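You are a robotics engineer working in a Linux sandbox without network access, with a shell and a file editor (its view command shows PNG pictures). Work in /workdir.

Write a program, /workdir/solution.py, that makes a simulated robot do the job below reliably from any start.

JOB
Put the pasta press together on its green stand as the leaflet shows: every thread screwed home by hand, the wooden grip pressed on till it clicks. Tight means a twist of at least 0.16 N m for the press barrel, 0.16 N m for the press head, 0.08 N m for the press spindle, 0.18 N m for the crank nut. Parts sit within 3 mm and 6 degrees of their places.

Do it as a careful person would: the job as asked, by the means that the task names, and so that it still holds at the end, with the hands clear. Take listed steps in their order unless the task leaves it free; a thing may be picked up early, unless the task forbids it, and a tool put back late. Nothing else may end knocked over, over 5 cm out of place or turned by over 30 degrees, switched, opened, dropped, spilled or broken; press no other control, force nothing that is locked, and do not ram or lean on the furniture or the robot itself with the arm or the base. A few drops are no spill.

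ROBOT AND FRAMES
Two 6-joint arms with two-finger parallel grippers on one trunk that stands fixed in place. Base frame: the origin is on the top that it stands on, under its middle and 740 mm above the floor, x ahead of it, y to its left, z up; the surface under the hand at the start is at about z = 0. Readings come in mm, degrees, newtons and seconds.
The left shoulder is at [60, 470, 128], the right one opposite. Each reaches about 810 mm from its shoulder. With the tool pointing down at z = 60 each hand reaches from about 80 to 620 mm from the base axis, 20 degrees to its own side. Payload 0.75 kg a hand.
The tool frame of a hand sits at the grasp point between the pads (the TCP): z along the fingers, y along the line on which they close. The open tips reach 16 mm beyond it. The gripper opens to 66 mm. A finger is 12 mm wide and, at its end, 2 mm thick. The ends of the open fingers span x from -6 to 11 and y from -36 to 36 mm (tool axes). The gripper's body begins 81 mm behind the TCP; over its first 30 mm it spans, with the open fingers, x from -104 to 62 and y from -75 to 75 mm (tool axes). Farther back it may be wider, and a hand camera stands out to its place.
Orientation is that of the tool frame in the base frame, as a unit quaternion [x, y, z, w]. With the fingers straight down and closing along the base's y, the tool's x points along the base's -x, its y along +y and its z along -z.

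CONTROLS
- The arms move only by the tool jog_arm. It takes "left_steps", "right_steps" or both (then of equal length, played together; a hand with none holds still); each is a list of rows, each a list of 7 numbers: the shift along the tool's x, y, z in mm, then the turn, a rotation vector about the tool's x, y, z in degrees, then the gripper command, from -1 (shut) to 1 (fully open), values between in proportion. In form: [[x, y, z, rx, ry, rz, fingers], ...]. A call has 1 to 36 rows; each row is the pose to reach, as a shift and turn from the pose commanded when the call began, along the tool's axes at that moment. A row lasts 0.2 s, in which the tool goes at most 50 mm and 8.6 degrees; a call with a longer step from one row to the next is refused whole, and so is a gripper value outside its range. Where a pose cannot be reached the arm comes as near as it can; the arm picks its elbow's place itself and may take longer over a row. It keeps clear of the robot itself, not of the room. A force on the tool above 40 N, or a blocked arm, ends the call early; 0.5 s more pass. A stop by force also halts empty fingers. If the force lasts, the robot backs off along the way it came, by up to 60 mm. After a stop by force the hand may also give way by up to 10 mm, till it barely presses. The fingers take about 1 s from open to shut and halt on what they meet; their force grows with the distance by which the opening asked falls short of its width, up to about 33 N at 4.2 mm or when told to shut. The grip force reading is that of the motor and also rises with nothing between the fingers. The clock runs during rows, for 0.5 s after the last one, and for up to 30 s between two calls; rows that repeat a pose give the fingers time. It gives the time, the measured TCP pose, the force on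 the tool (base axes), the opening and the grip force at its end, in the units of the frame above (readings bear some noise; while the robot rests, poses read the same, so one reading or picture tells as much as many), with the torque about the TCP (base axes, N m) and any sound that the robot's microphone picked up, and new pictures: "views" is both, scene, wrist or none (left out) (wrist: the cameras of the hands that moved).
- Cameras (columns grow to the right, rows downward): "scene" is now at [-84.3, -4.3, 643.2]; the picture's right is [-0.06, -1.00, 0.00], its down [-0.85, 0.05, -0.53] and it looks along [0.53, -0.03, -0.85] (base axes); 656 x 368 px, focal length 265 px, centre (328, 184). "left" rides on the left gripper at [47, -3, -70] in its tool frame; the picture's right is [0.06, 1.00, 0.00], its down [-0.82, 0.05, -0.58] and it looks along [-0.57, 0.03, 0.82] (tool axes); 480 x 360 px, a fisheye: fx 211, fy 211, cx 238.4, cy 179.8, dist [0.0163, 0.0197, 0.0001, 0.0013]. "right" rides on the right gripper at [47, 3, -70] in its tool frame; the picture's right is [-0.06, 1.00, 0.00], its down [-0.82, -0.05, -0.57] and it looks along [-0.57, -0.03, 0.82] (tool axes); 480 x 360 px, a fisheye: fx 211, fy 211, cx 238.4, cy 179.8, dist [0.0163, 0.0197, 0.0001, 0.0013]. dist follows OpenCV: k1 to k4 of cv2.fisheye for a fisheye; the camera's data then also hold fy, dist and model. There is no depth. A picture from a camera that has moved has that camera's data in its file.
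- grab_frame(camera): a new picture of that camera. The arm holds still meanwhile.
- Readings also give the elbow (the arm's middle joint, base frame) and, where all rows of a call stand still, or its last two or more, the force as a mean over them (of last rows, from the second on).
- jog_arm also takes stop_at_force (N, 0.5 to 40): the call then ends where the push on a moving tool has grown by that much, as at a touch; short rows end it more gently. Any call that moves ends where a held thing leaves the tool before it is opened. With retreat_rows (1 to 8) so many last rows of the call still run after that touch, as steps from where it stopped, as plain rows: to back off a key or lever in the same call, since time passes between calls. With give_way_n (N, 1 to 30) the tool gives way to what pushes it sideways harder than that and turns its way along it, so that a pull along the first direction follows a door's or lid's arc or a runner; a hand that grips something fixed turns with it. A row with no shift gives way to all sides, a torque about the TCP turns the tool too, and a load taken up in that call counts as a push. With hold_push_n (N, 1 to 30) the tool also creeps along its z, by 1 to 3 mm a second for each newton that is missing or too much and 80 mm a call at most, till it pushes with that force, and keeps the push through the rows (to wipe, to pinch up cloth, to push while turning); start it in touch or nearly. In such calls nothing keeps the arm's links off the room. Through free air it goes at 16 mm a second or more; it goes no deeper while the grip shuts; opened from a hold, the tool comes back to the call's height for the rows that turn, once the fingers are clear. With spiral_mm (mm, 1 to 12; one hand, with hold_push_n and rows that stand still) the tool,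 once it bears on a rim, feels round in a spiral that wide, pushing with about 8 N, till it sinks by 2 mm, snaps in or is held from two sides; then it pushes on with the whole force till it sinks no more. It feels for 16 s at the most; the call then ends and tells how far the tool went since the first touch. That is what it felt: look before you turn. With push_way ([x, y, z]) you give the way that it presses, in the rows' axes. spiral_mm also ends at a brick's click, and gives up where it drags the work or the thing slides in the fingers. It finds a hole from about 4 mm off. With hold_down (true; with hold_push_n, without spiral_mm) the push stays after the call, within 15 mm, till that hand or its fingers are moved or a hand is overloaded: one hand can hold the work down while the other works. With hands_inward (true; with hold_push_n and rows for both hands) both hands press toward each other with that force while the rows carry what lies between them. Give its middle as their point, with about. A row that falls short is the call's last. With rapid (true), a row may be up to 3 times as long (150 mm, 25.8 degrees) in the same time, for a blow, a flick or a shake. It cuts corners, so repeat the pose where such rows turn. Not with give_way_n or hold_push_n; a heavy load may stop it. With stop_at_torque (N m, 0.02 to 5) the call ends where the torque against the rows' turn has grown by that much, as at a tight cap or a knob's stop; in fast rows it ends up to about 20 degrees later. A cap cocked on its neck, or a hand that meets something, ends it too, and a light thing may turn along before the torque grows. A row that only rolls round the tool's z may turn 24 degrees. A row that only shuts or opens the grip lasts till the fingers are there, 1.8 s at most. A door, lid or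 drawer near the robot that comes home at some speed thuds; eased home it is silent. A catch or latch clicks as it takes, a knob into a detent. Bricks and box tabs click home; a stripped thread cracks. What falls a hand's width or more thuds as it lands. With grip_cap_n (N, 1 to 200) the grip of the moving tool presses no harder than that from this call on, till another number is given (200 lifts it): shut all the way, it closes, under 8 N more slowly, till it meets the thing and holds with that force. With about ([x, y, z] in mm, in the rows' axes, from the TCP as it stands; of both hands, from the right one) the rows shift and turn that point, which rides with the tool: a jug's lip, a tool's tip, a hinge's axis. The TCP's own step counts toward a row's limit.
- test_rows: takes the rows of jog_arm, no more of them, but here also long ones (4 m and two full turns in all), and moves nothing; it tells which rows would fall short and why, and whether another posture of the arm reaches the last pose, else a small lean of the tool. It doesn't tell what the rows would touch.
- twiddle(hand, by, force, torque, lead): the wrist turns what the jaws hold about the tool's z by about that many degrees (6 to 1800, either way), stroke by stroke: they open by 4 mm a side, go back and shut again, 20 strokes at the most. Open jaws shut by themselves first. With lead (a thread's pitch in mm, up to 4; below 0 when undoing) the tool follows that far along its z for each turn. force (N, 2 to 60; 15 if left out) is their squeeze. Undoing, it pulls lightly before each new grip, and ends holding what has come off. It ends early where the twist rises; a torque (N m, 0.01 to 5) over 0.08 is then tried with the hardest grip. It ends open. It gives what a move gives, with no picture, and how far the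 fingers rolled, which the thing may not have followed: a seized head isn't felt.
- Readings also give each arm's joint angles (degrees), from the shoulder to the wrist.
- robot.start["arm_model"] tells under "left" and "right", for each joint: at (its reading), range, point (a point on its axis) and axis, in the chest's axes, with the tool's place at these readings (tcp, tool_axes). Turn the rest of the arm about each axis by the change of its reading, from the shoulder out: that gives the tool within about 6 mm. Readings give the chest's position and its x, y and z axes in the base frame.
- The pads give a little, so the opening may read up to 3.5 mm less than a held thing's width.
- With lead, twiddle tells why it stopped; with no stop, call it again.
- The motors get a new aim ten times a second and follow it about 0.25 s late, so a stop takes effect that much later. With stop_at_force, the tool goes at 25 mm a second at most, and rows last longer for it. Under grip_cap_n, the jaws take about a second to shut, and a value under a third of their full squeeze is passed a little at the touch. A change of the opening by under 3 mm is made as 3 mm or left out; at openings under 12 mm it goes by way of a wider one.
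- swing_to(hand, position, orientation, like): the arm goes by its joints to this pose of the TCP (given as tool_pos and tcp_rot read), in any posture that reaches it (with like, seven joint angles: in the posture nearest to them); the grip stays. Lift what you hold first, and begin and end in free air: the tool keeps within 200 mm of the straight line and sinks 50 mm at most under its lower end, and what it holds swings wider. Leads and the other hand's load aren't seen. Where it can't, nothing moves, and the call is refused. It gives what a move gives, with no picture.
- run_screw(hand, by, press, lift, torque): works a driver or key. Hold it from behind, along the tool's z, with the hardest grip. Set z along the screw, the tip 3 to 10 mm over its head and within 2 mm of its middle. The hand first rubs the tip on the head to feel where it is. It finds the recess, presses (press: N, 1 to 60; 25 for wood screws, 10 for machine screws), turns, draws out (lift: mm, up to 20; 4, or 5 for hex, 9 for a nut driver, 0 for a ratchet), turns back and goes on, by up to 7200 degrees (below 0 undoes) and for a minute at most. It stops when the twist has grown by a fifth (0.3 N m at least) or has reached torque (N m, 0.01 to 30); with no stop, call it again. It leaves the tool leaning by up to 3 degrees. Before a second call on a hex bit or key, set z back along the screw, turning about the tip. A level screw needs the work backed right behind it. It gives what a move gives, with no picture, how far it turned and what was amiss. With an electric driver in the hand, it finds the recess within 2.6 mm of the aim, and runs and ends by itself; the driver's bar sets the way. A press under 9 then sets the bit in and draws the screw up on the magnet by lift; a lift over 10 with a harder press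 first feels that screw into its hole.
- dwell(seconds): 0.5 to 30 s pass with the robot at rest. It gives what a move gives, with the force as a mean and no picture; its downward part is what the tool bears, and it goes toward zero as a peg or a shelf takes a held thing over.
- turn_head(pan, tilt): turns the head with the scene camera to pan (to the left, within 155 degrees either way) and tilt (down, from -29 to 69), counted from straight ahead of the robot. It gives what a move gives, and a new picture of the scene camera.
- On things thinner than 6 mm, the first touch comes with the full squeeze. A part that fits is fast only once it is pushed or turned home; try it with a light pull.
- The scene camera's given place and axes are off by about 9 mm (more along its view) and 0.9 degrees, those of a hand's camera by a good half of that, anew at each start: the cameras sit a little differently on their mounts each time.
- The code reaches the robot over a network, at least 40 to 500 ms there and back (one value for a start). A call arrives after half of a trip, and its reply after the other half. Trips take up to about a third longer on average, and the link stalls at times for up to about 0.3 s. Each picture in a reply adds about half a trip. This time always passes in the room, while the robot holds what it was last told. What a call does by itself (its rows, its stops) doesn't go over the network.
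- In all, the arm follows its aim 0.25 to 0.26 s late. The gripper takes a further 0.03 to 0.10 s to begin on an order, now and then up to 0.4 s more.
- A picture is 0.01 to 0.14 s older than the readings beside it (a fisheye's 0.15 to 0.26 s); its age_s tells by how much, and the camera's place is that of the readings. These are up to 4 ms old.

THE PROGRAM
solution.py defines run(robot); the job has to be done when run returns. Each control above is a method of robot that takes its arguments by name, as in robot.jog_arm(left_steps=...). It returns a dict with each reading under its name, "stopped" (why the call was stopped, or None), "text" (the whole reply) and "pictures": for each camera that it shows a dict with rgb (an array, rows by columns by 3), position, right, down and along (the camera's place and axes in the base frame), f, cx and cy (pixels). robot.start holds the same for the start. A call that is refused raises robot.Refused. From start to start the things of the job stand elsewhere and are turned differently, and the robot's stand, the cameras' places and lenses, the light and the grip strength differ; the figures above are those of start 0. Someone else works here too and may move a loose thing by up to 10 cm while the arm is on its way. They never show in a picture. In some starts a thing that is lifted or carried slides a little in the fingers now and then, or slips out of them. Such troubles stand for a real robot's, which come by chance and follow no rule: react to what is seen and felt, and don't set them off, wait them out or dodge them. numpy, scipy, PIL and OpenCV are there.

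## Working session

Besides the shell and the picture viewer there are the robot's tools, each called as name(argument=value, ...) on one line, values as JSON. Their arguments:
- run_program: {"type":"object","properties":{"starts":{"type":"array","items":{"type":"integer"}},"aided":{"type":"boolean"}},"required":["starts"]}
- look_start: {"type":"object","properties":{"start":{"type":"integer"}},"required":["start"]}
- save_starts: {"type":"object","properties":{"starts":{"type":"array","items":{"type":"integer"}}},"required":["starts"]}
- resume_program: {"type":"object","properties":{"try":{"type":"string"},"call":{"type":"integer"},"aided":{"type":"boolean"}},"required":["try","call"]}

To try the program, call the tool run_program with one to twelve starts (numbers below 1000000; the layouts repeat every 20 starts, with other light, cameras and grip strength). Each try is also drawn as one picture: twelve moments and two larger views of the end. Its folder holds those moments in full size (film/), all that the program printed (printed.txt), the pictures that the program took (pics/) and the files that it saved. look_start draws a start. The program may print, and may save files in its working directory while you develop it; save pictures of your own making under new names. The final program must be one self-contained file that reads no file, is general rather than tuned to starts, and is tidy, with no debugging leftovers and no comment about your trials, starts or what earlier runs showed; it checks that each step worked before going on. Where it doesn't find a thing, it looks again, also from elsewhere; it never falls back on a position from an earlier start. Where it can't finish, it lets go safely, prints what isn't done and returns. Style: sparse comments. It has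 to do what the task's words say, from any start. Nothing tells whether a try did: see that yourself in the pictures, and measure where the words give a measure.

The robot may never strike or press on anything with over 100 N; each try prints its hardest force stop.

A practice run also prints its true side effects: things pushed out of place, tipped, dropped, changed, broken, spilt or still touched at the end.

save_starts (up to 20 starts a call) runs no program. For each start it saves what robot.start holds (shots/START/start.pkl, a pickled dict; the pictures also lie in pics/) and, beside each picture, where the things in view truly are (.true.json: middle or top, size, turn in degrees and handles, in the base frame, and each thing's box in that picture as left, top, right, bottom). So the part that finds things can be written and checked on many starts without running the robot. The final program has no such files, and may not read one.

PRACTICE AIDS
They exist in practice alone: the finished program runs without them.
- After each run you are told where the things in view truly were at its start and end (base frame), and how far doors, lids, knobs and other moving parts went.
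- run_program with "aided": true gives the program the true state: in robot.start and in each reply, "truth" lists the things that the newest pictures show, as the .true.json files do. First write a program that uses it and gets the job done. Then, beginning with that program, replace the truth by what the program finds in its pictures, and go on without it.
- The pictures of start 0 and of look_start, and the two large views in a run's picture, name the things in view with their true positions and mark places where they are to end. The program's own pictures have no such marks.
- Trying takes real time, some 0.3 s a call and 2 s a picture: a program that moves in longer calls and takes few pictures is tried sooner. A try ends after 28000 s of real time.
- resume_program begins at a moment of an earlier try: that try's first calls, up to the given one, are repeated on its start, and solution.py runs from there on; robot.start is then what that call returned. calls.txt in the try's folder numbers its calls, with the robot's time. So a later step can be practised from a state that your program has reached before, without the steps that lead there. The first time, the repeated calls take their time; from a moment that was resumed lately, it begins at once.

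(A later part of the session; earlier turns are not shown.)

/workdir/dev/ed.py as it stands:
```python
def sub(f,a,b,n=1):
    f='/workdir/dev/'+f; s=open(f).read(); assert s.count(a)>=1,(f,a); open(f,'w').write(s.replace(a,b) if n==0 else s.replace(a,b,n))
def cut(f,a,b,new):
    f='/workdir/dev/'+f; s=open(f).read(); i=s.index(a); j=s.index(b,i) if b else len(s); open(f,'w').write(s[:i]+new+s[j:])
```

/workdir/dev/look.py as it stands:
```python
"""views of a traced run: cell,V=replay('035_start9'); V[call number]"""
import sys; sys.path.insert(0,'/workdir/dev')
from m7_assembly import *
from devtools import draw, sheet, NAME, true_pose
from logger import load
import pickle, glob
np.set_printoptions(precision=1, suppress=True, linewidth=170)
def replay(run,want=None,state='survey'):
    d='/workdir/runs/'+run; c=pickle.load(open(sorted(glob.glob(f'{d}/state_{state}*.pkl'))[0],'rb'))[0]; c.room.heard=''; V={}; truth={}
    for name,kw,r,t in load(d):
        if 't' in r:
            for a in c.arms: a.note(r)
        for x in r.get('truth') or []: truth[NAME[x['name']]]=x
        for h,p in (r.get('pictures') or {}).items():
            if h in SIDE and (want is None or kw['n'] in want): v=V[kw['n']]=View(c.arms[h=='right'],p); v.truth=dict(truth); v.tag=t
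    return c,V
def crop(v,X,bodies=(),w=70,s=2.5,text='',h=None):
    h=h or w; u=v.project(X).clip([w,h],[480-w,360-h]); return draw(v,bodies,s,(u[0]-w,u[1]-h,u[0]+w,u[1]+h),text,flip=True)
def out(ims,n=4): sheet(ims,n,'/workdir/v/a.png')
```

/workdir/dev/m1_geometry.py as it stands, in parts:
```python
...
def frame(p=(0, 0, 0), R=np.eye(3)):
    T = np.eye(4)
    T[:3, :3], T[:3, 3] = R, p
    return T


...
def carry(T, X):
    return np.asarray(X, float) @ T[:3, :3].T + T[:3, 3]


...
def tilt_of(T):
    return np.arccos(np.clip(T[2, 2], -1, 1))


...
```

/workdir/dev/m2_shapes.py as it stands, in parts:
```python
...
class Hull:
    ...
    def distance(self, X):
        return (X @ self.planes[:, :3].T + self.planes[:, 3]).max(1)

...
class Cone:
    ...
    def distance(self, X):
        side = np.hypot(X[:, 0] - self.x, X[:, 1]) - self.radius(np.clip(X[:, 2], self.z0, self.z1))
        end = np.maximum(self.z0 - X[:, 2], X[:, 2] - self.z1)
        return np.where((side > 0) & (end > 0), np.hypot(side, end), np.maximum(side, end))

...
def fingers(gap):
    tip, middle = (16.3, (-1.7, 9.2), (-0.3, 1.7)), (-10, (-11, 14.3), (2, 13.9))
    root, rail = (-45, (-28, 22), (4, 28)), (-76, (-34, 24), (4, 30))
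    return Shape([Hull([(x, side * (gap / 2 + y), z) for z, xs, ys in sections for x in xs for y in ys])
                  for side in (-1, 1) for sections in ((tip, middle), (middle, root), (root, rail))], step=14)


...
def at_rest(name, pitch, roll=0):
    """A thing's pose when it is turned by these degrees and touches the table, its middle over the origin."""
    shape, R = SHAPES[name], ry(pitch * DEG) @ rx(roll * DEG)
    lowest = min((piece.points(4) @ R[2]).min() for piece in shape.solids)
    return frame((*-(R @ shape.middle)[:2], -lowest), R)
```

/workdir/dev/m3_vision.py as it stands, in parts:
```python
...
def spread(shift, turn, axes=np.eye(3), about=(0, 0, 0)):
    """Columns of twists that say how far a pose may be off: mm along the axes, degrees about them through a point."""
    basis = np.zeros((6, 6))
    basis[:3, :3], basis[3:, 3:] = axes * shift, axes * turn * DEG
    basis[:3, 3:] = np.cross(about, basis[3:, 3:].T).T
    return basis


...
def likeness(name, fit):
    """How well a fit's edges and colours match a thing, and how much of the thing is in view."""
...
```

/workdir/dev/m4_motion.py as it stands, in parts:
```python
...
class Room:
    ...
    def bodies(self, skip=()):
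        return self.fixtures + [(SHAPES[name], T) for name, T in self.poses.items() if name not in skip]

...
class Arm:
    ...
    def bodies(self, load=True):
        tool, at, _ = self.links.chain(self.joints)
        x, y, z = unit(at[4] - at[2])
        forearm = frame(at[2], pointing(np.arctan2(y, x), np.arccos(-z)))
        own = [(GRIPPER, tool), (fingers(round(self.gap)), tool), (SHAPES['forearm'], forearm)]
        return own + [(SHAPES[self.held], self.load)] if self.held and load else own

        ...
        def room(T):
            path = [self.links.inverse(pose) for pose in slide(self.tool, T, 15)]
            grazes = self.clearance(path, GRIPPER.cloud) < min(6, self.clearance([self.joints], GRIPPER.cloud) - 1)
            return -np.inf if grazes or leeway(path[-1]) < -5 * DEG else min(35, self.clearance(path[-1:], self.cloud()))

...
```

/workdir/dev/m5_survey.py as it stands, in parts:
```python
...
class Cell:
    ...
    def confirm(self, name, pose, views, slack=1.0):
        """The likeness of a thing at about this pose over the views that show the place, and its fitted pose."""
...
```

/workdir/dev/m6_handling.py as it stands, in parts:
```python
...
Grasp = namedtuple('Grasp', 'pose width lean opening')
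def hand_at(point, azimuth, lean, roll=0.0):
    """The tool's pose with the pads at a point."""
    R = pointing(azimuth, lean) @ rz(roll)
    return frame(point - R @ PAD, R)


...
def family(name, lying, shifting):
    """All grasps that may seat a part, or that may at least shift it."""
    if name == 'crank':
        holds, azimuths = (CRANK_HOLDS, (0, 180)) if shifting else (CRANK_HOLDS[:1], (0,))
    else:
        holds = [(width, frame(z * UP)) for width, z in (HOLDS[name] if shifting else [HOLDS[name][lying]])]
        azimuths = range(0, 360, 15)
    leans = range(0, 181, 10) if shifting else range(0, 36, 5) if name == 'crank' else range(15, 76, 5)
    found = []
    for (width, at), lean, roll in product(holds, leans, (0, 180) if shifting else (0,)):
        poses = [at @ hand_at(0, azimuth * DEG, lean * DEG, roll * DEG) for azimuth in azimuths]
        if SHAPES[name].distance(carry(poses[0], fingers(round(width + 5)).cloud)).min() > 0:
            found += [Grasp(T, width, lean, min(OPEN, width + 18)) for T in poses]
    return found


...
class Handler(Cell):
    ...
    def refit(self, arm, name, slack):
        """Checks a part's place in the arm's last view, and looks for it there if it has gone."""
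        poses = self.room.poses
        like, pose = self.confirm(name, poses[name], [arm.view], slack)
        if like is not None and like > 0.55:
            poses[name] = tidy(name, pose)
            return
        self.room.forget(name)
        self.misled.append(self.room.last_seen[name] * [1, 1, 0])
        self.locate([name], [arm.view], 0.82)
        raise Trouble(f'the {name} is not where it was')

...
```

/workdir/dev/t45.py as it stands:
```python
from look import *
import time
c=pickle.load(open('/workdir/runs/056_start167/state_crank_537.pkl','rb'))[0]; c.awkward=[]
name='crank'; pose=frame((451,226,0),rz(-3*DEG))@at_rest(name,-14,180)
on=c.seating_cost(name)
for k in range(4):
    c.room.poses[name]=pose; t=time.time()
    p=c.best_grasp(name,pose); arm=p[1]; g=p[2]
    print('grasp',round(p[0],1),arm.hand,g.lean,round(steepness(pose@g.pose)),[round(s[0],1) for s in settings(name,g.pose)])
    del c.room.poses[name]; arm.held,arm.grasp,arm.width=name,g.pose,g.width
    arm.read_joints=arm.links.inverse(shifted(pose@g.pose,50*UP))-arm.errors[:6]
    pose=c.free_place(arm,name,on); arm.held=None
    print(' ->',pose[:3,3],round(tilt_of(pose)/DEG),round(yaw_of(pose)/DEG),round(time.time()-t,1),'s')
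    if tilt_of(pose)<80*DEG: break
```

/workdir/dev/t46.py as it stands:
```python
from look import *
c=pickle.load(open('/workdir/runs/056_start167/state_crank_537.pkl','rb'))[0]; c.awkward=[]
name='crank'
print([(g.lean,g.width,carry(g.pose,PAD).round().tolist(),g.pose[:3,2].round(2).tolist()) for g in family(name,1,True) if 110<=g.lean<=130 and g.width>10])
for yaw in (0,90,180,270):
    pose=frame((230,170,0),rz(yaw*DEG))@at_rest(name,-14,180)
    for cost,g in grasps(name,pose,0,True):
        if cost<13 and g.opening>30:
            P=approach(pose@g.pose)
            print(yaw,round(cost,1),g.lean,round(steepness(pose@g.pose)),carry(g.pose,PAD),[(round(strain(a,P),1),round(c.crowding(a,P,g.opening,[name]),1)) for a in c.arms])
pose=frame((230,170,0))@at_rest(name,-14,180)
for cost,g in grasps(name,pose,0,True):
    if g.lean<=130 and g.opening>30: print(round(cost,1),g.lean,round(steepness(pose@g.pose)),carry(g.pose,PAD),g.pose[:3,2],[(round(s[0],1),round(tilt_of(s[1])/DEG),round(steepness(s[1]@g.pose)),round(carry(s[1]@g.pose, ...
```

```bash
cd /workdir/dev; cat > /tmp/e1.py <<'EOF'
from ed import *
f='m6_handling.py'
cut(f,"    for (width, at), lean, roll in product(holds, leans","    return found\n","""    for (width, at), lean, roll, azimuth in product(holds, leans, (0, 180) if shifting else (0,), azimuths):
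        T = at @ hand_at(0, azimuth * DEG, lean * DEG, roll * DEG)
        if azimuth == 0 or name == 'crank':
            clear = SHAPES[name].distance(carry(T, fingers(round(width + 5)).cloud)).min() > 0
        if clear:
            found.append(Grasp(T, width, lean, min(OPEN, width + 18)))
""")
EOF
PYTHONPATH=. python3 /tmp/e1.py; python3 t46.py | sed 's/np.float64//g' | cut -c1-400; python3 t45.py | sed 's/np.float64//g'
```

```text
[(110, 17.5, [25.0, 0.0, 10.0], [-0.94, 0.0, 0.34]), (110, 17.5, [25.0, 0.0, 10.0], [-0.94, 0.0, 0.34]), (120, 17.5, [25.0, 0.0, 10.0], [-0.87, 0.0, 0.5]), (120, 17.5, [25.0, 0.0, 10.0], [-0.87, 0.0, 0.5]), (130, 17.5, [25.0, 0.0, 10.0], [-0.77, 0.0, 0.64]), (130, 17.5, [25.0, 0.0, 10.0], [-0.77, 0.0, 0.64]), (110, 17.5, [48.0, 0.0, 10.0], [0.94, 0.0, 0.34]), (110, 17.5, [48.0, 0.0, 10.0], [-0.94,
0 8.7 120 46 [24.9  0.  10.1] [((0.1), inf), (inf, inf)]
0 8.7 120 46 [24.9 -0.  10.1] [((0.3), (0.3)), (inf, inf)]
0 8.8 120 46 [47.9  0.  10.1] [((0.1), inf), (inf, inf)]
0 8.8 120 46 [47.9 -0.  10.1] [((0.3), (0.2)), (inf, inf)]
90 8.7 120 46 [24.9  0.  10.1] [((1.3), inf), (inf, inf)]
90 8.7 120 46 [24.9 -0.  10.1] [((1.4), (0.3)), (inf, (0.6))]
90 8.8 120 46 [47.9  0.  10.1] [((1.3), inf), (inf, inf)]
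90 8.8 120 46 [47.9 -0.  10.1] [((1.4), (0.2)), (inf, (0.5))]
180 8.7 120 46 [24.9  0.  10.1] [((0.4), inf), (inf, inf)]
180 8.7 120 46 [24.9 -0.  10.1] [((0.5), (0.3)), (inf, inf)]
180 8.8 120 46 [47.9  0.  10.1] [((0.4), inf), (inf, inf)]
180 8.8 120 46 [47.9 -0.  10.1] [((0.5), (0.2)), (inf, inf)]
270 8.7 120 46 [24.9  0.  10.1] [((0.2), inf), ((0.9), inf)]
270 8.7 120 46 [24.9 -0.  10.1] [((1.0), (0.3)), ((0.7), (0.3))]
270 8.8 120 46 [47.9  0.  10.1] [((0.5), inf), ((1.1), inf)]
270 8.8 120 46 [47.9 -0.  10.1] [((1.3), (0.2)), ((0.9), (0.2))]
8.7 120 46 [24.9  0.  10.1] [-0.9  0.   0.5] [((7.6), 72, 48, 46), ((24.9), 62, 58, 27), ((33.5), 90, 95, -33), ((33.6), 166, 46, -1), ((34.5), 90, 95, -33)]
8.7 120 46 [24.9 -0.  10.1] [-0.9  0.   0.5] [((7.6), 72, 48, 23), ((13.6), 166, 46, 20), ((24.9), 62, 58, -6), ((33.5), 90, 95, -34), ((34.5), 90, 95, -34)]
14.1 130 36 [24.9  0.  10.1] [-0.8  0.   0.6] [((13.4), 166, 36, 27), ((25.3), 62, 68, 11), ((27.9), 72, 58, 28), ((33.5), 90, 95, -33), ((34.5), 90, 95, -33)]
14.1 130 36 [24.9 -0.  10.1] [-0.8  0.   0.6] [((13.4), 166, 36, 37), ((25.3), 62, 68, -31), ((27.9), 72, 58, -4), ((33.5), 90, 95, -34), ((34.5), 90, 95, -34)]
8.8 120 46 [47.9  0.  10.1] [-0.9  0.   0.5] [((7.6), 72, 48, 67), ((24.9), 62, 58, 48), ((33.5), 90, 95, -33), ((33.6), 166, 46, 5), ((34.5), 90, 95, -33)]
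8.8 120 46 [47.9 -0.  10.1] [-0.9  0.   0.5] [((7.6), 72, 48, 44), ((13.6), 166, 46, 25), ((24.9), 62, 58, 15), ((33.5), 90, 95, -34), ((34.5), 90, 95, -34)]
14.1 130 36 [47.9  0.  10.1] [-0.8  0.   0.6] [((13.4), 166, 36, 32), ((25.3), 62, 68, 31), ((27.9), 72, 58, 50), ((33.5), 90, 95, -33), ((34.5), 90, 95, -33)]
14.1 130 36 [47.9 -0.  10.1] [-0.8  0.   0.6] [((13.4), 166, 36, 42), ((25.3), 62, 68, -11), ((27.9), 72, 58, 17), ((33.5), 90, 95, -34), ((34.5), 90, 95, -34)]
grasp 13.1 left 170 4 [(13.0), (29.7), (33.3), (34.3)]
 -> [267.2 189.8  15.5] 166 60 8.2 s
grasp 9.2 left 120 46 [(7.6), (13.6), (24.9), (33.5), (34.5)]
 -> [252.4 204.2  14. ] 72 -120 0.3 s
```

resume_program(try="056_start167", call=537, aided=true)

```text
start 167: the program ran to its end; ended at 2519 s after 326 calls; force stops 0; side effects: press spindle was dropped, not set down; press crank was dropped, not set down; picture: runs/061_start167/film.png
truly, at the start (base frame, mm): spaghetti die middle [93.0, 8.0, 8.0], turned 107.0 degrees; blue piston middle [245.0, -40.0, 31.0], turned -175.0 degrees; press crank middle [480.0, -325.0, 17.0], turned -164.0 degrees; press barrel middle [477.0, 68.0, 27.0], turned -79.0 degrees; press head middle [283.0, 317.0, 17.0], turned -108.0 degrees; press spindle middle [450.0, -38.0, 13.0], turned -149.0 degrees; crank nut middle [256.0, -117.0, 7.0], turned -113.0 degrees; wooden crank grip middle [264.0, -191.0, 12.0], turned -135.0 degrees; spindle holder middle [420.0, -170.0, 16.0], turned -90.0 degrees; pasta press leaflet middle [650.0, 47.0, 133.0], turned -91.0 degrees
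truly, at the end (base frame, mm): press crank middle [250.0, 161.0, 8.0], turned 0.0 degrees; press barrel middle [350.0, -20.0, 136.0], turned -119.0 degrees; press head middle [350.0, -20.0, 194.0], turned 120.0 degrees; press spindle middle [350.0, -20.0, 212.0], turned -87.0 degrees; crank nut middle [256.0, -117.0, 7.0], turned -113.0 degrees; wooden crank grip middle [264.0, -191.0, 12.0], turned -135.0 degrees; spindle holder middle [420.0, -170.0, 16.0], turned -90.0 degrees
[540 inspect: the crank is not on the press] [561 found crank t167] [577 found crank t167] [579 refit: the crank is not where it was] [591 found crank t167] [594 refit: the crank is not where it was] [609 found crank t167] [612 refit: the crank is not where it was] [627 found crank t166] [630 refit: the crank is not where it was] [645 found crank t166] [648 refit: the crank is not where it was] [663 found crank t166] [666 refit: the crank is not where it was] [681 found crank t166] [683 refit: the crank is not where it was] [698 found crank t167] [701 refit: the crank is not where it was] [716 found crank t166] stopped the crank is nowhere to be seen
```

resume_program(try="056_start164", call=387, aided=true)

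```text
start 164: the program ran to its end; ended at 1919 s after 268 calls; force stops 0; side effects: none; picture: runs/062_start164/film.png
truly, at the start (base frame, mm): spaghetti die middle [281.0, -65.0, 8.0], turned 70.0 degrees; blue piston middle [148.0, 136.0, 31.0], turned -120.0 degrees; press crank middle [346.0, -197.0, 17.0], turned -12.0 degrees; press barrel middle [315.0, 345.0, 27.0], turned 86.0 degrees; press head middle [117.0, 55.0, 17.0], turned 171.0 degrees; press spindle middle [196.0, 215.0, 13.0], turned -17.0 degrees; crank nut middle [418.0, 196.0, 7.0], turned 63.0 degrees; wooden crank grip middle [376.0, -99.0, 12.0], turned 51.0 degrees; spindle holder middle [370.0, -20.0, 16.0], turned -90.0 degrees; pasta press leaflet middle [578.0, 143.0, 133.0], turned -89.0 degrees
truly, at the end (base frame, mm): press crank middle [487.0, -43.0, 13.0], turned 95.0 degrees; press barrel middle [300.0, 130.0, 136.0], turned -60.0 degrees; press head middle [300.0, 130.0, 194.0], turned -159.0 degrees; press spindle middle [300.0, 130.0, 213.0], turned -40.0 degrees; crank nut middle [418.0, 196.0, 7.0], turned 63.0 degrees; wooden crank grip middle [376.0, -99.0, 12.0], turned 51.0 degrees
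[391 inspect: the crank is not on the press] [403 found crank t89] [408 nudged crank] [413 found crank t91] [418 nudged crank] [423 found crank t90] [432 nudged crank] [436 found crank t90] [444 nudged crank] [448 found crank t90] [456 nudged crank] [456 mount: the crank cannot be taken the right way] [467 found crank t90] [475 nudged crank] [482 found crank t91] [490 nudged crank] [498 found crank t90] [509 nudged crank] stopped the crank is nowhere to be seen
```

```bash
cd /workdir; sed -n 8,40p runs/061_start167/trace.txt | cut -c1-200; grep -E "found|nudged|TROUBLE|examine" runs/062_start164/trace.txt | cut -c1-200 | head -50
```

```text
561 1362s   examine crank [422.3 222.6   0. ] (array([452.1, 225.7,  16.6]), np.float64(167.3)) true [453.0, 227.0, 8.0] y-3 t166
561 1362s found crank [417.6 227.7  15.1] true [453.0, 227.0, 8.0] y-3 t166
561 1362s pick crank left [417.6 227.7  15.1] tilt 167.3 q [33.9 27.2 92.2 -3.7 59.6 32.6]
562 1369s   confirm crank 1.0 [ 0.5  0.2 -0.7]
563 1371s   confirm crank 0.95 [-0.2  0.3 -0.1]
567 1377s   in hand crank 0.91 n155 s1.7 pad [23.6  0.7 11.4] lean 169 foot [ 61.1 250.3  68.9] tilt 166.7 F [ 0.7 -0.2 -4.9] true [449.0, 227.0, 62.0] y-4 t166
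567 1377s picked crank left lean 170 steep 3 open 35.5 gap 17.4 force 33.0 pad [23.6  0.7 11.4] lean now 169
568 1390s   in hand crank 0.98 n155 s0.5 pad [23.6  0.5 11.5] lean 169 foot [-87.7 211.9  64.5] tilt 165.9 F [ 3.  -4.2 -2.1] true [242.0, 157.0, 58.0] y-119 t165
573 1398s put down [253.6 171.4  64.5]
577 1411s   examine crank [249.6 158.9   0. ] (array([250. , 160.7,  15.5]), np.float64(166.6)) true [243.0, 158.0, 8.0] y-120 t166
577 1411s found crank [267.2 190.6  13.5] true [243.0, 158.0, 8.0] y-120 t166
577 1411s pick crank left [267.2 190.6  13.5] tilt 166.6 q [ 77.3  35.3  91.3 -30.6  90.6 148.7]
579 1424s   confirm crank 0.5 [-1.3  0.4  0.8]
579 1424s TROUBLE in refit : the crank is not where it was
582 1430s MOUNT crank
587 1449s square 1.6 true [350.0, -20.0, 212.0] y-87 t0
591 1464s   examine crank [249.5 159.1   0. ] (array([249.9, 160.5,  15.7]), np.float64(166.6)) true [243.0, 158.0, 8.0] y-120 t166
591 1464s found crank [267.1 190.4  13.7] true [243.0, 158.0, 8.0] y-120 t166
591 1464s pick crank right [267.1 190.4  13.7] tilt 166.6 q [ 77.2  45.8  71.9 -39.4  21.7  47.8]
593 1478s   confirm crank 0.59 [-0.5  1.9 -0.6]
594 1480s   confirm crank 0.24 [0. 0. 0.]
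594 1480s TROUBLE in refit : the crank is not where it was
597 1488s MOUNT crank
601 1500s square 0.9 true [350.0, -20.0, 212.0] y-87 t0
609 1528s   examine crank [230.8 129.4   0. ] (array([249.8, 160.9,  15.9]), np.float64(166.6)) true [243.0, 158.0, 8.0] y-120 t166
609 1528s found crank [267.1 190.7  13.9] true [243.0, 158.0, 8.0] y-120 t166
609 1528s pick crank left [267.1 190.7  13.9] tilt 166.6 q [ 77.   35.4  90.7 -30.   91.2 146.6]
611 1540s   confirm crank 0.57 [-0.4  0.7 -0.2]
612 1542s   confirm crank 0.26 [0. 0. 0.]
612 1542s TROUBLE in refit : the crank is not where it was
615 1550s MOUNT crank
620 1569s square 1.6 true [350.0, -20.0, 212.0] y-87 t0
627 1593s   examine crank [230.7 127.9   0. ] (array([249.8, 161.1,  15.8]), np.float64(166.5)) true [243.0, 158.0, 8.0] y-120 t166
391 968s TROUBLE in inspect : the crank is not on the press
394 979s   examine crank [299.6 131.  237.3] False true [462.0, 107.0, 13.0] y102 t90
403 1018s   examine crank [474.8  99.7   0. ] (array([472.1, 108.2,  10.9]), np.float64(89.2)) true [462.0, 107.0, 13.0] y102 t90
403 1018s found crank [485.4  76.4  13.1] true [462.0, 107.0, 13.0] y102 t90
408 1035s nudged crank [481.1  56.9  10.9]
413 1046s   examine crank [476.8  67.5   0. ] (array([480.3,  59.8,  11.2]), np.float64(91.1)) true [468.0, 61.0, 13.0] y96 t90
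413 1046s found crank [477.4  25.4  12.6] true [468.0, 61.0, 13.0] y96 t90
418 1061s nudged crank [489.3   8.5  11.2]
423 1073s   examine crank [481.5  19.6   0. ] (array([484.8,  12. ,  11.9]), np.float64(89.5)) true [473.0, 13.0, 13.0] y92 t90
423 1073s found crank [479.9 -22.1  13.1] true [473.0, 13.0, 13.0] y92 t90
432 1099s nudged crank [475.8 -39.2  11.9]
436 1111s   examine crank [486.1  -3.4   0. ] (array([486.2,  -2.6,  12.9]), np.float64(90.3)) true [475.0, -3.0, 13.0] y92 t90
436 1111s found crank [494.4 -36.   15.2] true [475.0, -3.0, 13.0] y92 t90
444 1130s nudged crank [477.2 -53.8  12.9]
448 1141s   examine crank [486.8  -6.1   0. ] (array([487.3,  -6.4,  12.1]), np.float64(90.4)) true [476.0, -7.0, 13.0] y93 t90
448 1141s found crank [495.5 -39.9  14.5] true [476.0, -7.0, 13.0] y93 t90
456 1160s nudged crank [478.3 -57.6  12.1]
456 1160s TROUBLE in mount : the crank cannot be taken the right way
467 1191s   examine crank [486.7  -7.    0. ] (array([487.7,  -8.5,  12.4]), np.float64(89.6)) true [477.0, -9.0, 13.0] y92 t90
467 1191s found crank [495.6 -42.   14.7] true [477.0, -9.0, 13.0] y92 t90
475 1210s nudged crank [478.6 -59.7  12.4]
482 1237s   examine crank [487.1 -40.7   0. ] (array([491.1, -13.6,  12.9]), np.float64(91.0)) true [480.0, -14.0, 13.0] y93 t90
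482 1237s found crank [499.5 -47.   15.3] true [480.0, -14.0, 13.0] y93 t90
490 1256s nudged crank [482.1 -64.8  12.9]
498 1279s   examine crank [487.9   8.    0. ] (array([492.7, -18.7,  11.9]), np.float64(89.8)) true [481.0, -18.0, 13.0] y93 t90
498 1279s found crank [488.2 -52.9  13.3] true [481.0, -18.0, 13.0] y93 t90
509 1307s nudged crank [483.6 -69.9  11.9]
517 1338s   examine crank [500.8 -73.3   0. ] False true [487.0, -43.0, 13.0] y95 t90
588 1621s   examine crank [501.3 -75.3   0. ] False true [487.0, -43.0, 13.0] y95 t90
596 1658s   examine crank [489.2  -5.6   0. ] False true [487.0, -43.0, 13.0] y95 t90
```

```bash
cd /workdir/dev; cat > t47.py <<'EOF'
from look import *
import shutil,glob,os
if not glob.glob('/workdir/runs/061_start167/state_crank*'): print('no state')
c,V=replay('061_start167',[578,579,593,594],'crank')
pose=frame((250,161,0),rz(0))@at_rest('crank',-14,180)
ims=[]
for n,v in V.items():
    like,p=c.confirm('crank',pose,[v],2)
    f=Fit(v,SHAPES['crank'],p,spread(.5,.5),c.room.bodies(['crank']))
    print(n,like,f.score,f.count,likeness('crank',f))
    ims.append(crop(v,carry(pose,SHAPES['crank'].middle),[f],90,2.5,str(n)))
out(ims,4)
EOF
python3 t47.py
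```

```text
579 0.07641628365465242 0.1350916691071388 108 (np.float64(0.057634079179511244), 0.8372093023255814)
593 0.08790049831064338 0.2334910519350017 126 (np.float64(0.08899304630903795), 0.9130434782608695)
594 0.11335678301496467 0.22662152437580077 126 (np.float64(0.10772956680433537), 0.6494845360824743)
```

```bash
cd /workdir/dev; sed -i 's/pose=frame((250,161,0),rz(0))/pose=frame((250,160.7,0),rz(-120*DEG))/' t47.py; sed -i "s/\[578,579,593,594\]/[578,579,593,594,611,612]/; s/out(ims,4)/out(ims,3)/" t47.py; python3 t47.py
```

```text
579 0.49767835995548526 0.8173488302583697 123 (np.float64(0.5205431516493455), 1.0)
593 0.6056141817705325 0.8264395173273553 133 (np.float64(0.6435914706204681), 1.0)
594 0.33342032847748465 0.41561854874948573 67 (np.float64(0.21353536124010442), 1.0)
611 0.49628704836833604 0.7999235804951715 119 (np.float64(0.5395122526385834), 1.0)
612 0.27068713084614615 0.4197409703104725 79 (np.float64(0.309351289442419), 1.0)
```

View /workdir/v/a.png

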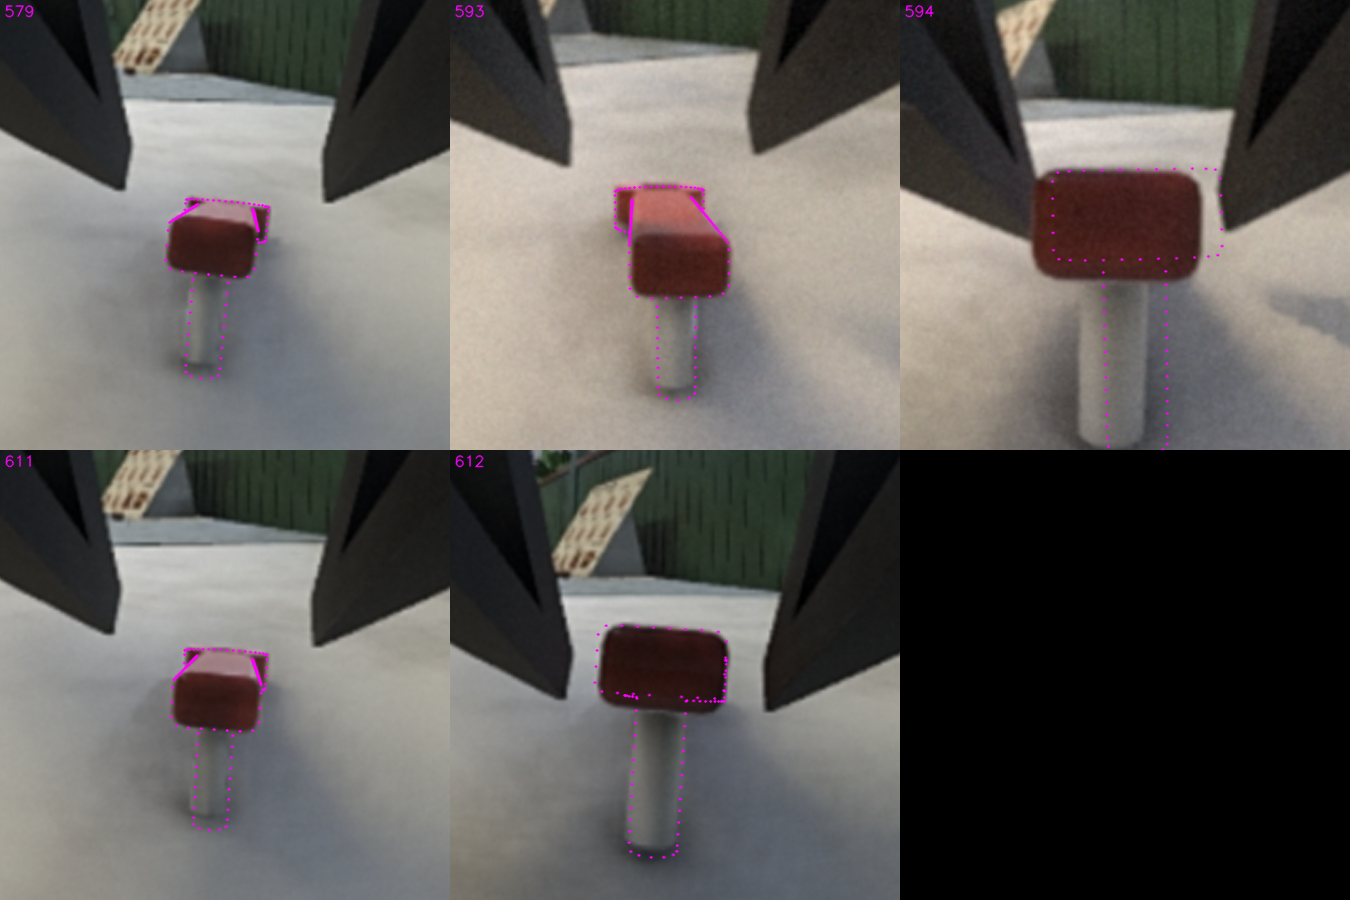

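```bash
cd /workdir/dev; cat > /tmp/e1.py <<'EOF'
from ed import *
f='m6_handling.py'
sub(f,"""        if like is not None and like > 0.55:
""","""        end_on = name == 'crank' and tilt_of(pose) > 8 * DEG
        if like is not None and like > (0.2 if end_on else 0.55):
""")
sub(f,"""        if azimuth == 0 or name == 'crank':
""","""        if azimuth == 0 or name == 'crank':  # A round part is the same from every side.
""")
EOF
PYTHONPATH=. python3 /tmp/e1.py
```

```text
(no output)
```

resume_program(try="056_start167", call=537, aided=true)

```text
start 167: the program ran to its end; ended at 1568 s after 114 calls; force stops 0; side effects: press spindle was dropped, not set down; press crank was dropped, not set down; picture: runs/063_start167/film.png
truly, at the start (base frame, mm): spaghetti die middle [93.0, 8.0, 8.0], turned 107.0 degrees; blue piston middle [245.0, -40.0, 31.0], turned -175.0 degrees; press crank middle [480.0, -325.0, 17.0], turned -164.0 degrees; press barrel middle [477.0, 68.0, 27.0], turned -79.0 degrees; press head middle [283.0, 317.0, 17.0], turned -108.0 degrees; press spindle middle [450.0, -38.0, 13.0], turned -149.0 degrees; crank nut middle [256.0, -117.0, 7.0], turned -113.0 degrees; wooden crank grip middle [264.0, -191.0, 12.0], turned -135.0 degrees; spindle holder middle [420.0, -170.0, 16.0], turned -90.0 degrees; pasta press leaflet middle [650.0, 47.0, 133.0], turned -91.0 degrees
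truly, at the end (base frame, mm): press crank middle [351.0, -57.0, 244.0], turned -88.0 degrees; press barrel middle [350.0, -20.0, 136.0], turned -119.0 degrees; press head middle [350.0, -20.0, 194.0], turned 120.0 degrees; press spindle middle [350.0, -20.0, 212.0], turned -88.0 degrees; crank nut middle [256.0, -117.0, 7.0], turned -113.0 degrees; wooden crank grip middle [264.0, -191.0, 12.0], turned -135.0 degrees; spindle holder middle [420.0, -170.0, 16.0], turned -90.0 degrees
[540 inspect: the crank is not on the press] [561 found crank t167] [577 found crank t166] [594 found crank t2] [crank hung] [crank hung] [crank hung] ok
```

```bash
cd /workdir
cat dev/build.py; cat dev/m1_geometry.py; python3 dev/build.py /tmp/s.py; wc /tmp/s.py; awk 'length>120{print FILENAME":"FNR": "length}' dev/m[1-7]*.py | wc -l;  awk 'length>125{print FILENAME":"FNR": "length}' dev/m[1-7]*.py
python3 - <<'EOF'
import ast,re,collections
s=open('/tmp/s.py').read(); t=ast.parse(s)
names=collections.Counter(re.findall(r'[A-Za-z_]\w*',s))
defs=[n.name for n in ast.walk(t) if isinstance(n,(ast.FunctionDef,ast.ClassDef))]
print('unused defs',[d for d in defs if names[d]<2])
st={n.attr for n in ast.walk(t) if isinstance(n,ast.Attribute) and isinstance(n.ctx,ast.Store)}
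ld={n.attr for n in ast.walk(t) if isinstance(n,ast.Attribute) and isinstance(n.ctx,ast.Load)}
print('attrs never read',st-ld)
g={x.id for n in t.body if isinstance(n,ast.Assign) for x in ast.walk(n) if isinstance(x,ast.Name) and isinstance(x.ctx,ast.Store)}
print('globals unused',[x for x in g if names[x]<2])
for f in ast.walk(t):
    if isinstance(f,ast.FunctionDef):
        a={x.id for x in ast.walk(f) if isinstance(x,ast.Name) and isinstance(x.ctx,ast.Store)}|{x.arg for x in f.args.args}
        b={x.id for x in ast.walk(f) if isinstance(x,ast.Name) and isinstance(x.ctx,ast.Load)}
        u=a-b-{'_','self'}
        if u: print(f.name,u)
for n in t.body:
    if isinstance(n,(ast.Import,ast.ImportFrom)): print([ (a.asname or a.name) for a in n.names if names[a.asname or a.name]<2],end='')
EOF
```

```text
"""dev only: concatenates the modules into one file"""
import glob,re,sys
HEAD='''"""Puts the pasta press together on its stand.

The hand cameras are calibrated on the stand. Each part is then found by fitting its shape to their pictures,
picked up, lowered into its seat while the other hand's camera watches, and screwed or pressed home.
"""
'''
parts=[]
for f in sorted(glob.glob('/workdir/dev/m[1-7]_*.py')):
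    s=open(f).read(); s=re.sub(r'^from m\d_\w+ import \*\n+','',s); s=re.sub(r'.*# DEV\n','',s); parts.append(s.strip('\n'))
open(sys.argv[1] if len(sys.argv)>1 else '/workdir/solution.py','w').write(HEAD+'\n\n\n'.join(parts)+'\n')
from collections import namedtuple
from contextlib import suppress
from functools import lru_cache
from itertools import product

import cv2
import numpy as np
from scipy.optimize import least_squares
from scipy.spatial import ConvexHull
from scipy.spatial.transform import Rotation

DEG = np.pi / 180
UP = np.array([0.0, 0.0, 1.0])


# ---------------------------------------------------------------- poses and kinematics

def unit(v):
    return v / np.maximum(np.linalg.norm(v, axis=-1, keepdims=True), 1e-9)


def wrap(angle, period=2 * np.pi):
    return (angle + period / 2) % period - period / 2


def rx(a):
    c, s = np.cos(a), np.sin(a)
    return np.array([[1, 0, 0], [0, c, -s], [0, s, c]])


def ry(a):
    c, s = np.cos(a), np.sin(a)
    return np.array([[c, 0, s], [0, 1, 0], [-s, 0, c]])


def rz(a):
    c, s = np.cos(a), np.sin(a)
    return np.array([[c, -s, 0], [s, c, 0], [0, 0, 1]])


def rotation(vector):
    return cv2.Rodrigues(np.array(vector, float))[0]


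def frame(p=(0, 0, 0), R=np.eye(3)):
    T = np.eye(4)
    T[:3, :3], T[:3, 3] = R, p
    return T


def inv(T):
    return frame(-T[:3, :3].T @ T[:3, 3], T[:3, :3].T)


def carry(T, X):
    return np.asarray(X, float) @ T[:3, :3].T + T[:3, 3]


def shifted(T, by):
    return frame(T[:3, 3] + by, T[:3, :3])


def backed(T, by):
    return shifted(T, -by * T[:3, 2])


def nudged(T, twist):
    """T shifted and turned about its own origin, in the outer frame's axes."""
    return frame(T[:3, 3] + twist[:3], rotation(twist[3:]) @ T[:3, :3])


def between(A, B):
    """The twist that nudges A into B."""
    return np.r_[B[:3, 3] - A[:3, 3], Rotation.from_matrix(B[:3, :3] @ A[:3, :3].T).as_rotvec()]


def spun(T, centre, angle):
    """T turned about the vertical through centre."""
    return frame(centre + rz(angle) @ (T[:3, 3] - centre), rz(angle) @ T[:3, :3])


def yaw_of(T):
    return np.arctan2(T[1, 0] - T[0, 1], T[0, 0] + T[1, 1])


def tilt_of(T):
    return np.arccos(np.clip(T[2, 2], -1, 1))


def pointing(azimuth, lean):
    """Fingers down, their tips leaning toward the azimuth."""
    return rz(azimuth) @ ry(np.pi - lean)


SIDE = {'left': 1.0, 'right': -1.0}
UPPER_ARM, FOREARM, HAND, BEND = 305.94, 300.0, 199.75, 11.31 * DEG
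JOINT_LOW = np.array([-170, -95, 28, -165, 18, -168]) * DEG
JOINT_HIGH = np.array([170, 65, 160, 165, 121, 168]) * DEG


def shoulder(hand):
    return np.array([60.0, 470.0 * SIDE[hand], 128.0])


class Linkage:
    """An arm's kinematics, in its usual elbow-up posture."""

    def __init__(self, hand, shift=0.0):
        self.mirror, self.base = -SIDE[hand], shoulder(hand) + shift

    def chain(self, q):
        """The tool's pose, a point on each joint's axis, and the axes."""
        m, base = self.mirror, self.base
        turret = rz(m * q[0])
        elbow = base + turret @ ry(q[1] + BEND)[:, 2] * UPPER_ARM
        fore = turret @ ry(q[1] + q[2]) @ rz(m * q[3])
        wrist = elbow + fore[:, 2] * FOREARM
        R = fore @ ry(q[4]) @ rz(m * q[5])
        axes = np.array([m * UP, turret[:, 1], turret[:, 1], m * fore[:, 2], fore[:, 1], m * R[:, 2]])
        return frame(wrist + R[:, 2] * HAND, R), np.array([base, base, elbow, elbow, wrist, wrist]), axes

    def forward(self, q):
        return self.chain(q)[0]

    def heel(self, q):
        """The upper arm's corner behind the elbow."""
        return self.base + rz(self.mirror * q[0]) @ ry(q[1])[:, 2] * UPPER_ARM * np.cos(BEND)

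    def inverse(self, T):
        m, d = self.mirror, T[:3, 3] - T[:3, 2] * HAND - self.base
        c = np.clip((d @ d - UPPER_ARM ** 2 - FOREARM ** 2) / (2 * UPPER_ARM * FOREARM), -1, 1)
        bend, azimuth = np.arccos(c), np.arctan2(d[1], d[0])
        rise = np.arctan2(np.hypot(d[0], d[1]), d[2]) - np.arctan2(FOREARM * np.sin(bend), UPPER_ARM + FOREARM * c)
        M = (rz(azimuth) @ ry(rise + bend)).T @ T[:3, :3]
        return np.array([m * azimuth, rise - BEND, bend + BEND, m * np.arctan2(M[1, 2], M[0, 2]),
                         np.arccos(np.clip(M[2, 2], -1, 1)), m * np.arctan2(M[2, 1], -M[2, 0])])


def leeway(q):
    """How far the joints are from the ends of their useful range."""
    return np.minimum(q - JOINT_LOW, JOINT_HIGH - q).min()
  2056  12978 103309 /tmp/s.py
23
dev/m2_shapes.py:176: 129
dev/m5_survey.py:37: 129
dev/m5_survey.py:145: 130
dev/m5_survey.py:178: 128
dev/m7_assembly.py:253: 130
unused defs ['run']
attrs never read {'torque'}
globals unused []
[][][][][][][][][]
```

```bash
cd /workdir/dev; awk 'length>120{print FILENAME":"FNR": "$0}' m[1-7]*.py
```

```text
m2_shapes.py:165:                lines=loop(corners(5.25, 59)) + loop(corners(5.25, 70)) + list(zip(corners(5.25, 59), corners(5.25, 70))))
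m2_shapes.py:176:                     Hull([(x, y * side, z) for x, y in ((0, 8.9), (85.5, 8.9), (88, 6.4)) for side in (-1, 1) for z in (0, 9)])],
m2_shapes.py:181:     'stand': Shape([box(-59.05, 59.05, -86.9, 86.9, 0, 10.2), Cone(25.4, 82.4, 25.4, RING_TOP), Cone(40, 68.2, 40, 82.4),
m3_vision.py:301:                 basis = spread(slack * np.array([7, 7, 2]), slack * np.array([7, 7, 12]), about=guess[:3, :3] @ shape.middle)
m3_vision.py:331:     poses, matches, found = [frame(R=rz(yaw) @ ry(np.pi / 2)) @ frame((0, 0, -42)) for yaw in yaws], [], [(0.0, frame())]
m3_vision.py:345:         outline = Fit(views, SHAPES['spindle'], pose, spread((2, 2, 0.8), (0.3, 0.3, 3), about=42 * pose[:3, 2]), others)
m3_vision.py:353:     yaws, shifts = np.arange(0, 90, 1.5) * DEG, np.dstack(np.meshgrid(*[np.arange(-1.5, 1.6, 0.5)] * 2)).reshape(-1, 1, 2)
m4_motion.py:219:         rate = np.maximum(np.linalg.norm(twists[:, :3], axis=1) / step, np.linalg.norm(twists[:, 3:], axis=1) / DEG / 7.6)
m4_motion.py:291:             return -np.inf if grazes or leeway(path[-1]) < -5 * DEG else min(35, self.clearance(path[-1:], self.cloud()))
m4_motion.py:293:         best = max([self.tool, shifted(self.tool, 45 * UP), backed(self.tool, 35), shifted(self.tool, 20 * UP)], key=room)
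m5_survey.py:37:             if leeway(q) < 0 or any(shape.distance(carry(inv(at), np.linspace(X, eye, 20)[2:])).min() < 3 for shape, at in past):
m5_survey.py:73:         tips = [Fit(view, fingertips(view.gap), view.tool, spread(5, 0.7), reach=24, hidden=False) for view in self.views]
m5_survey.py:145:                 if like > 0.45 and len(tried) < 4 and fresh and near and self.room.clearance(ends.mean(0)[None], table=False) > 0:
m5_survey.py:178:             like, pose = max((spot_anyhow(views, name, room.bodies(), place - (slope + UP) * depth, slope) for depth in depths),
m5_survey.py:190:             centres = [ground.mean(0) for ground in blots(view, name, cv2.erode(view.free(cover), np.ones((5, 5))), 16, 0.6)]
m6_handling.py:83:                 options.append((rank + 3 * (rank > 0) + 3 * (rank > len(tipping) > 0) + (steep / 60) ** 2 + 20 * low, rest))
m6_handling.py:140:         options = [(cost + strain(arm, poses), arm, poses, *rest) for cost, arm, poses, *rest in options if cost < np.inf]
m6_handling.py:154:         options = [(cost + (onward(arm, grasp) if onward else 0), arm, approach(pose @ grasp.pose), grasp.opening, grasp)
m7_assembly.py:114:                       + arm.steer(arm.foot, radius * np.array([np.cos(a), np.sin(a)])) for a in np.arange(12) * np.pi / 4])
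m7_assembly.py:253:             arm.follow([hand(first - a, turned + a / (2 * np.pi)) for a in np.linspace(0, angle, int(angle / (7 * DEG)) + 2)[1:]],
m7_assembly.py:285:         """Presses down on a point with the fingertips, harder and harder, until done(height, force) or up to a force."""
m7_assembly.py:337:                 fits = [Fit(view, SHAPES['crank'], crank @ frame(R=rz(turn * DEG)), spread(0.8, (0.3, 0.3, 4)), others, 12)
m7_assembly.py:361:         arm = self.press('grip', top, lambda arm: self.bearing(arm, 'grip') + np.array([0, 20, -20]) * DEG, 0, 35, clicked)
```

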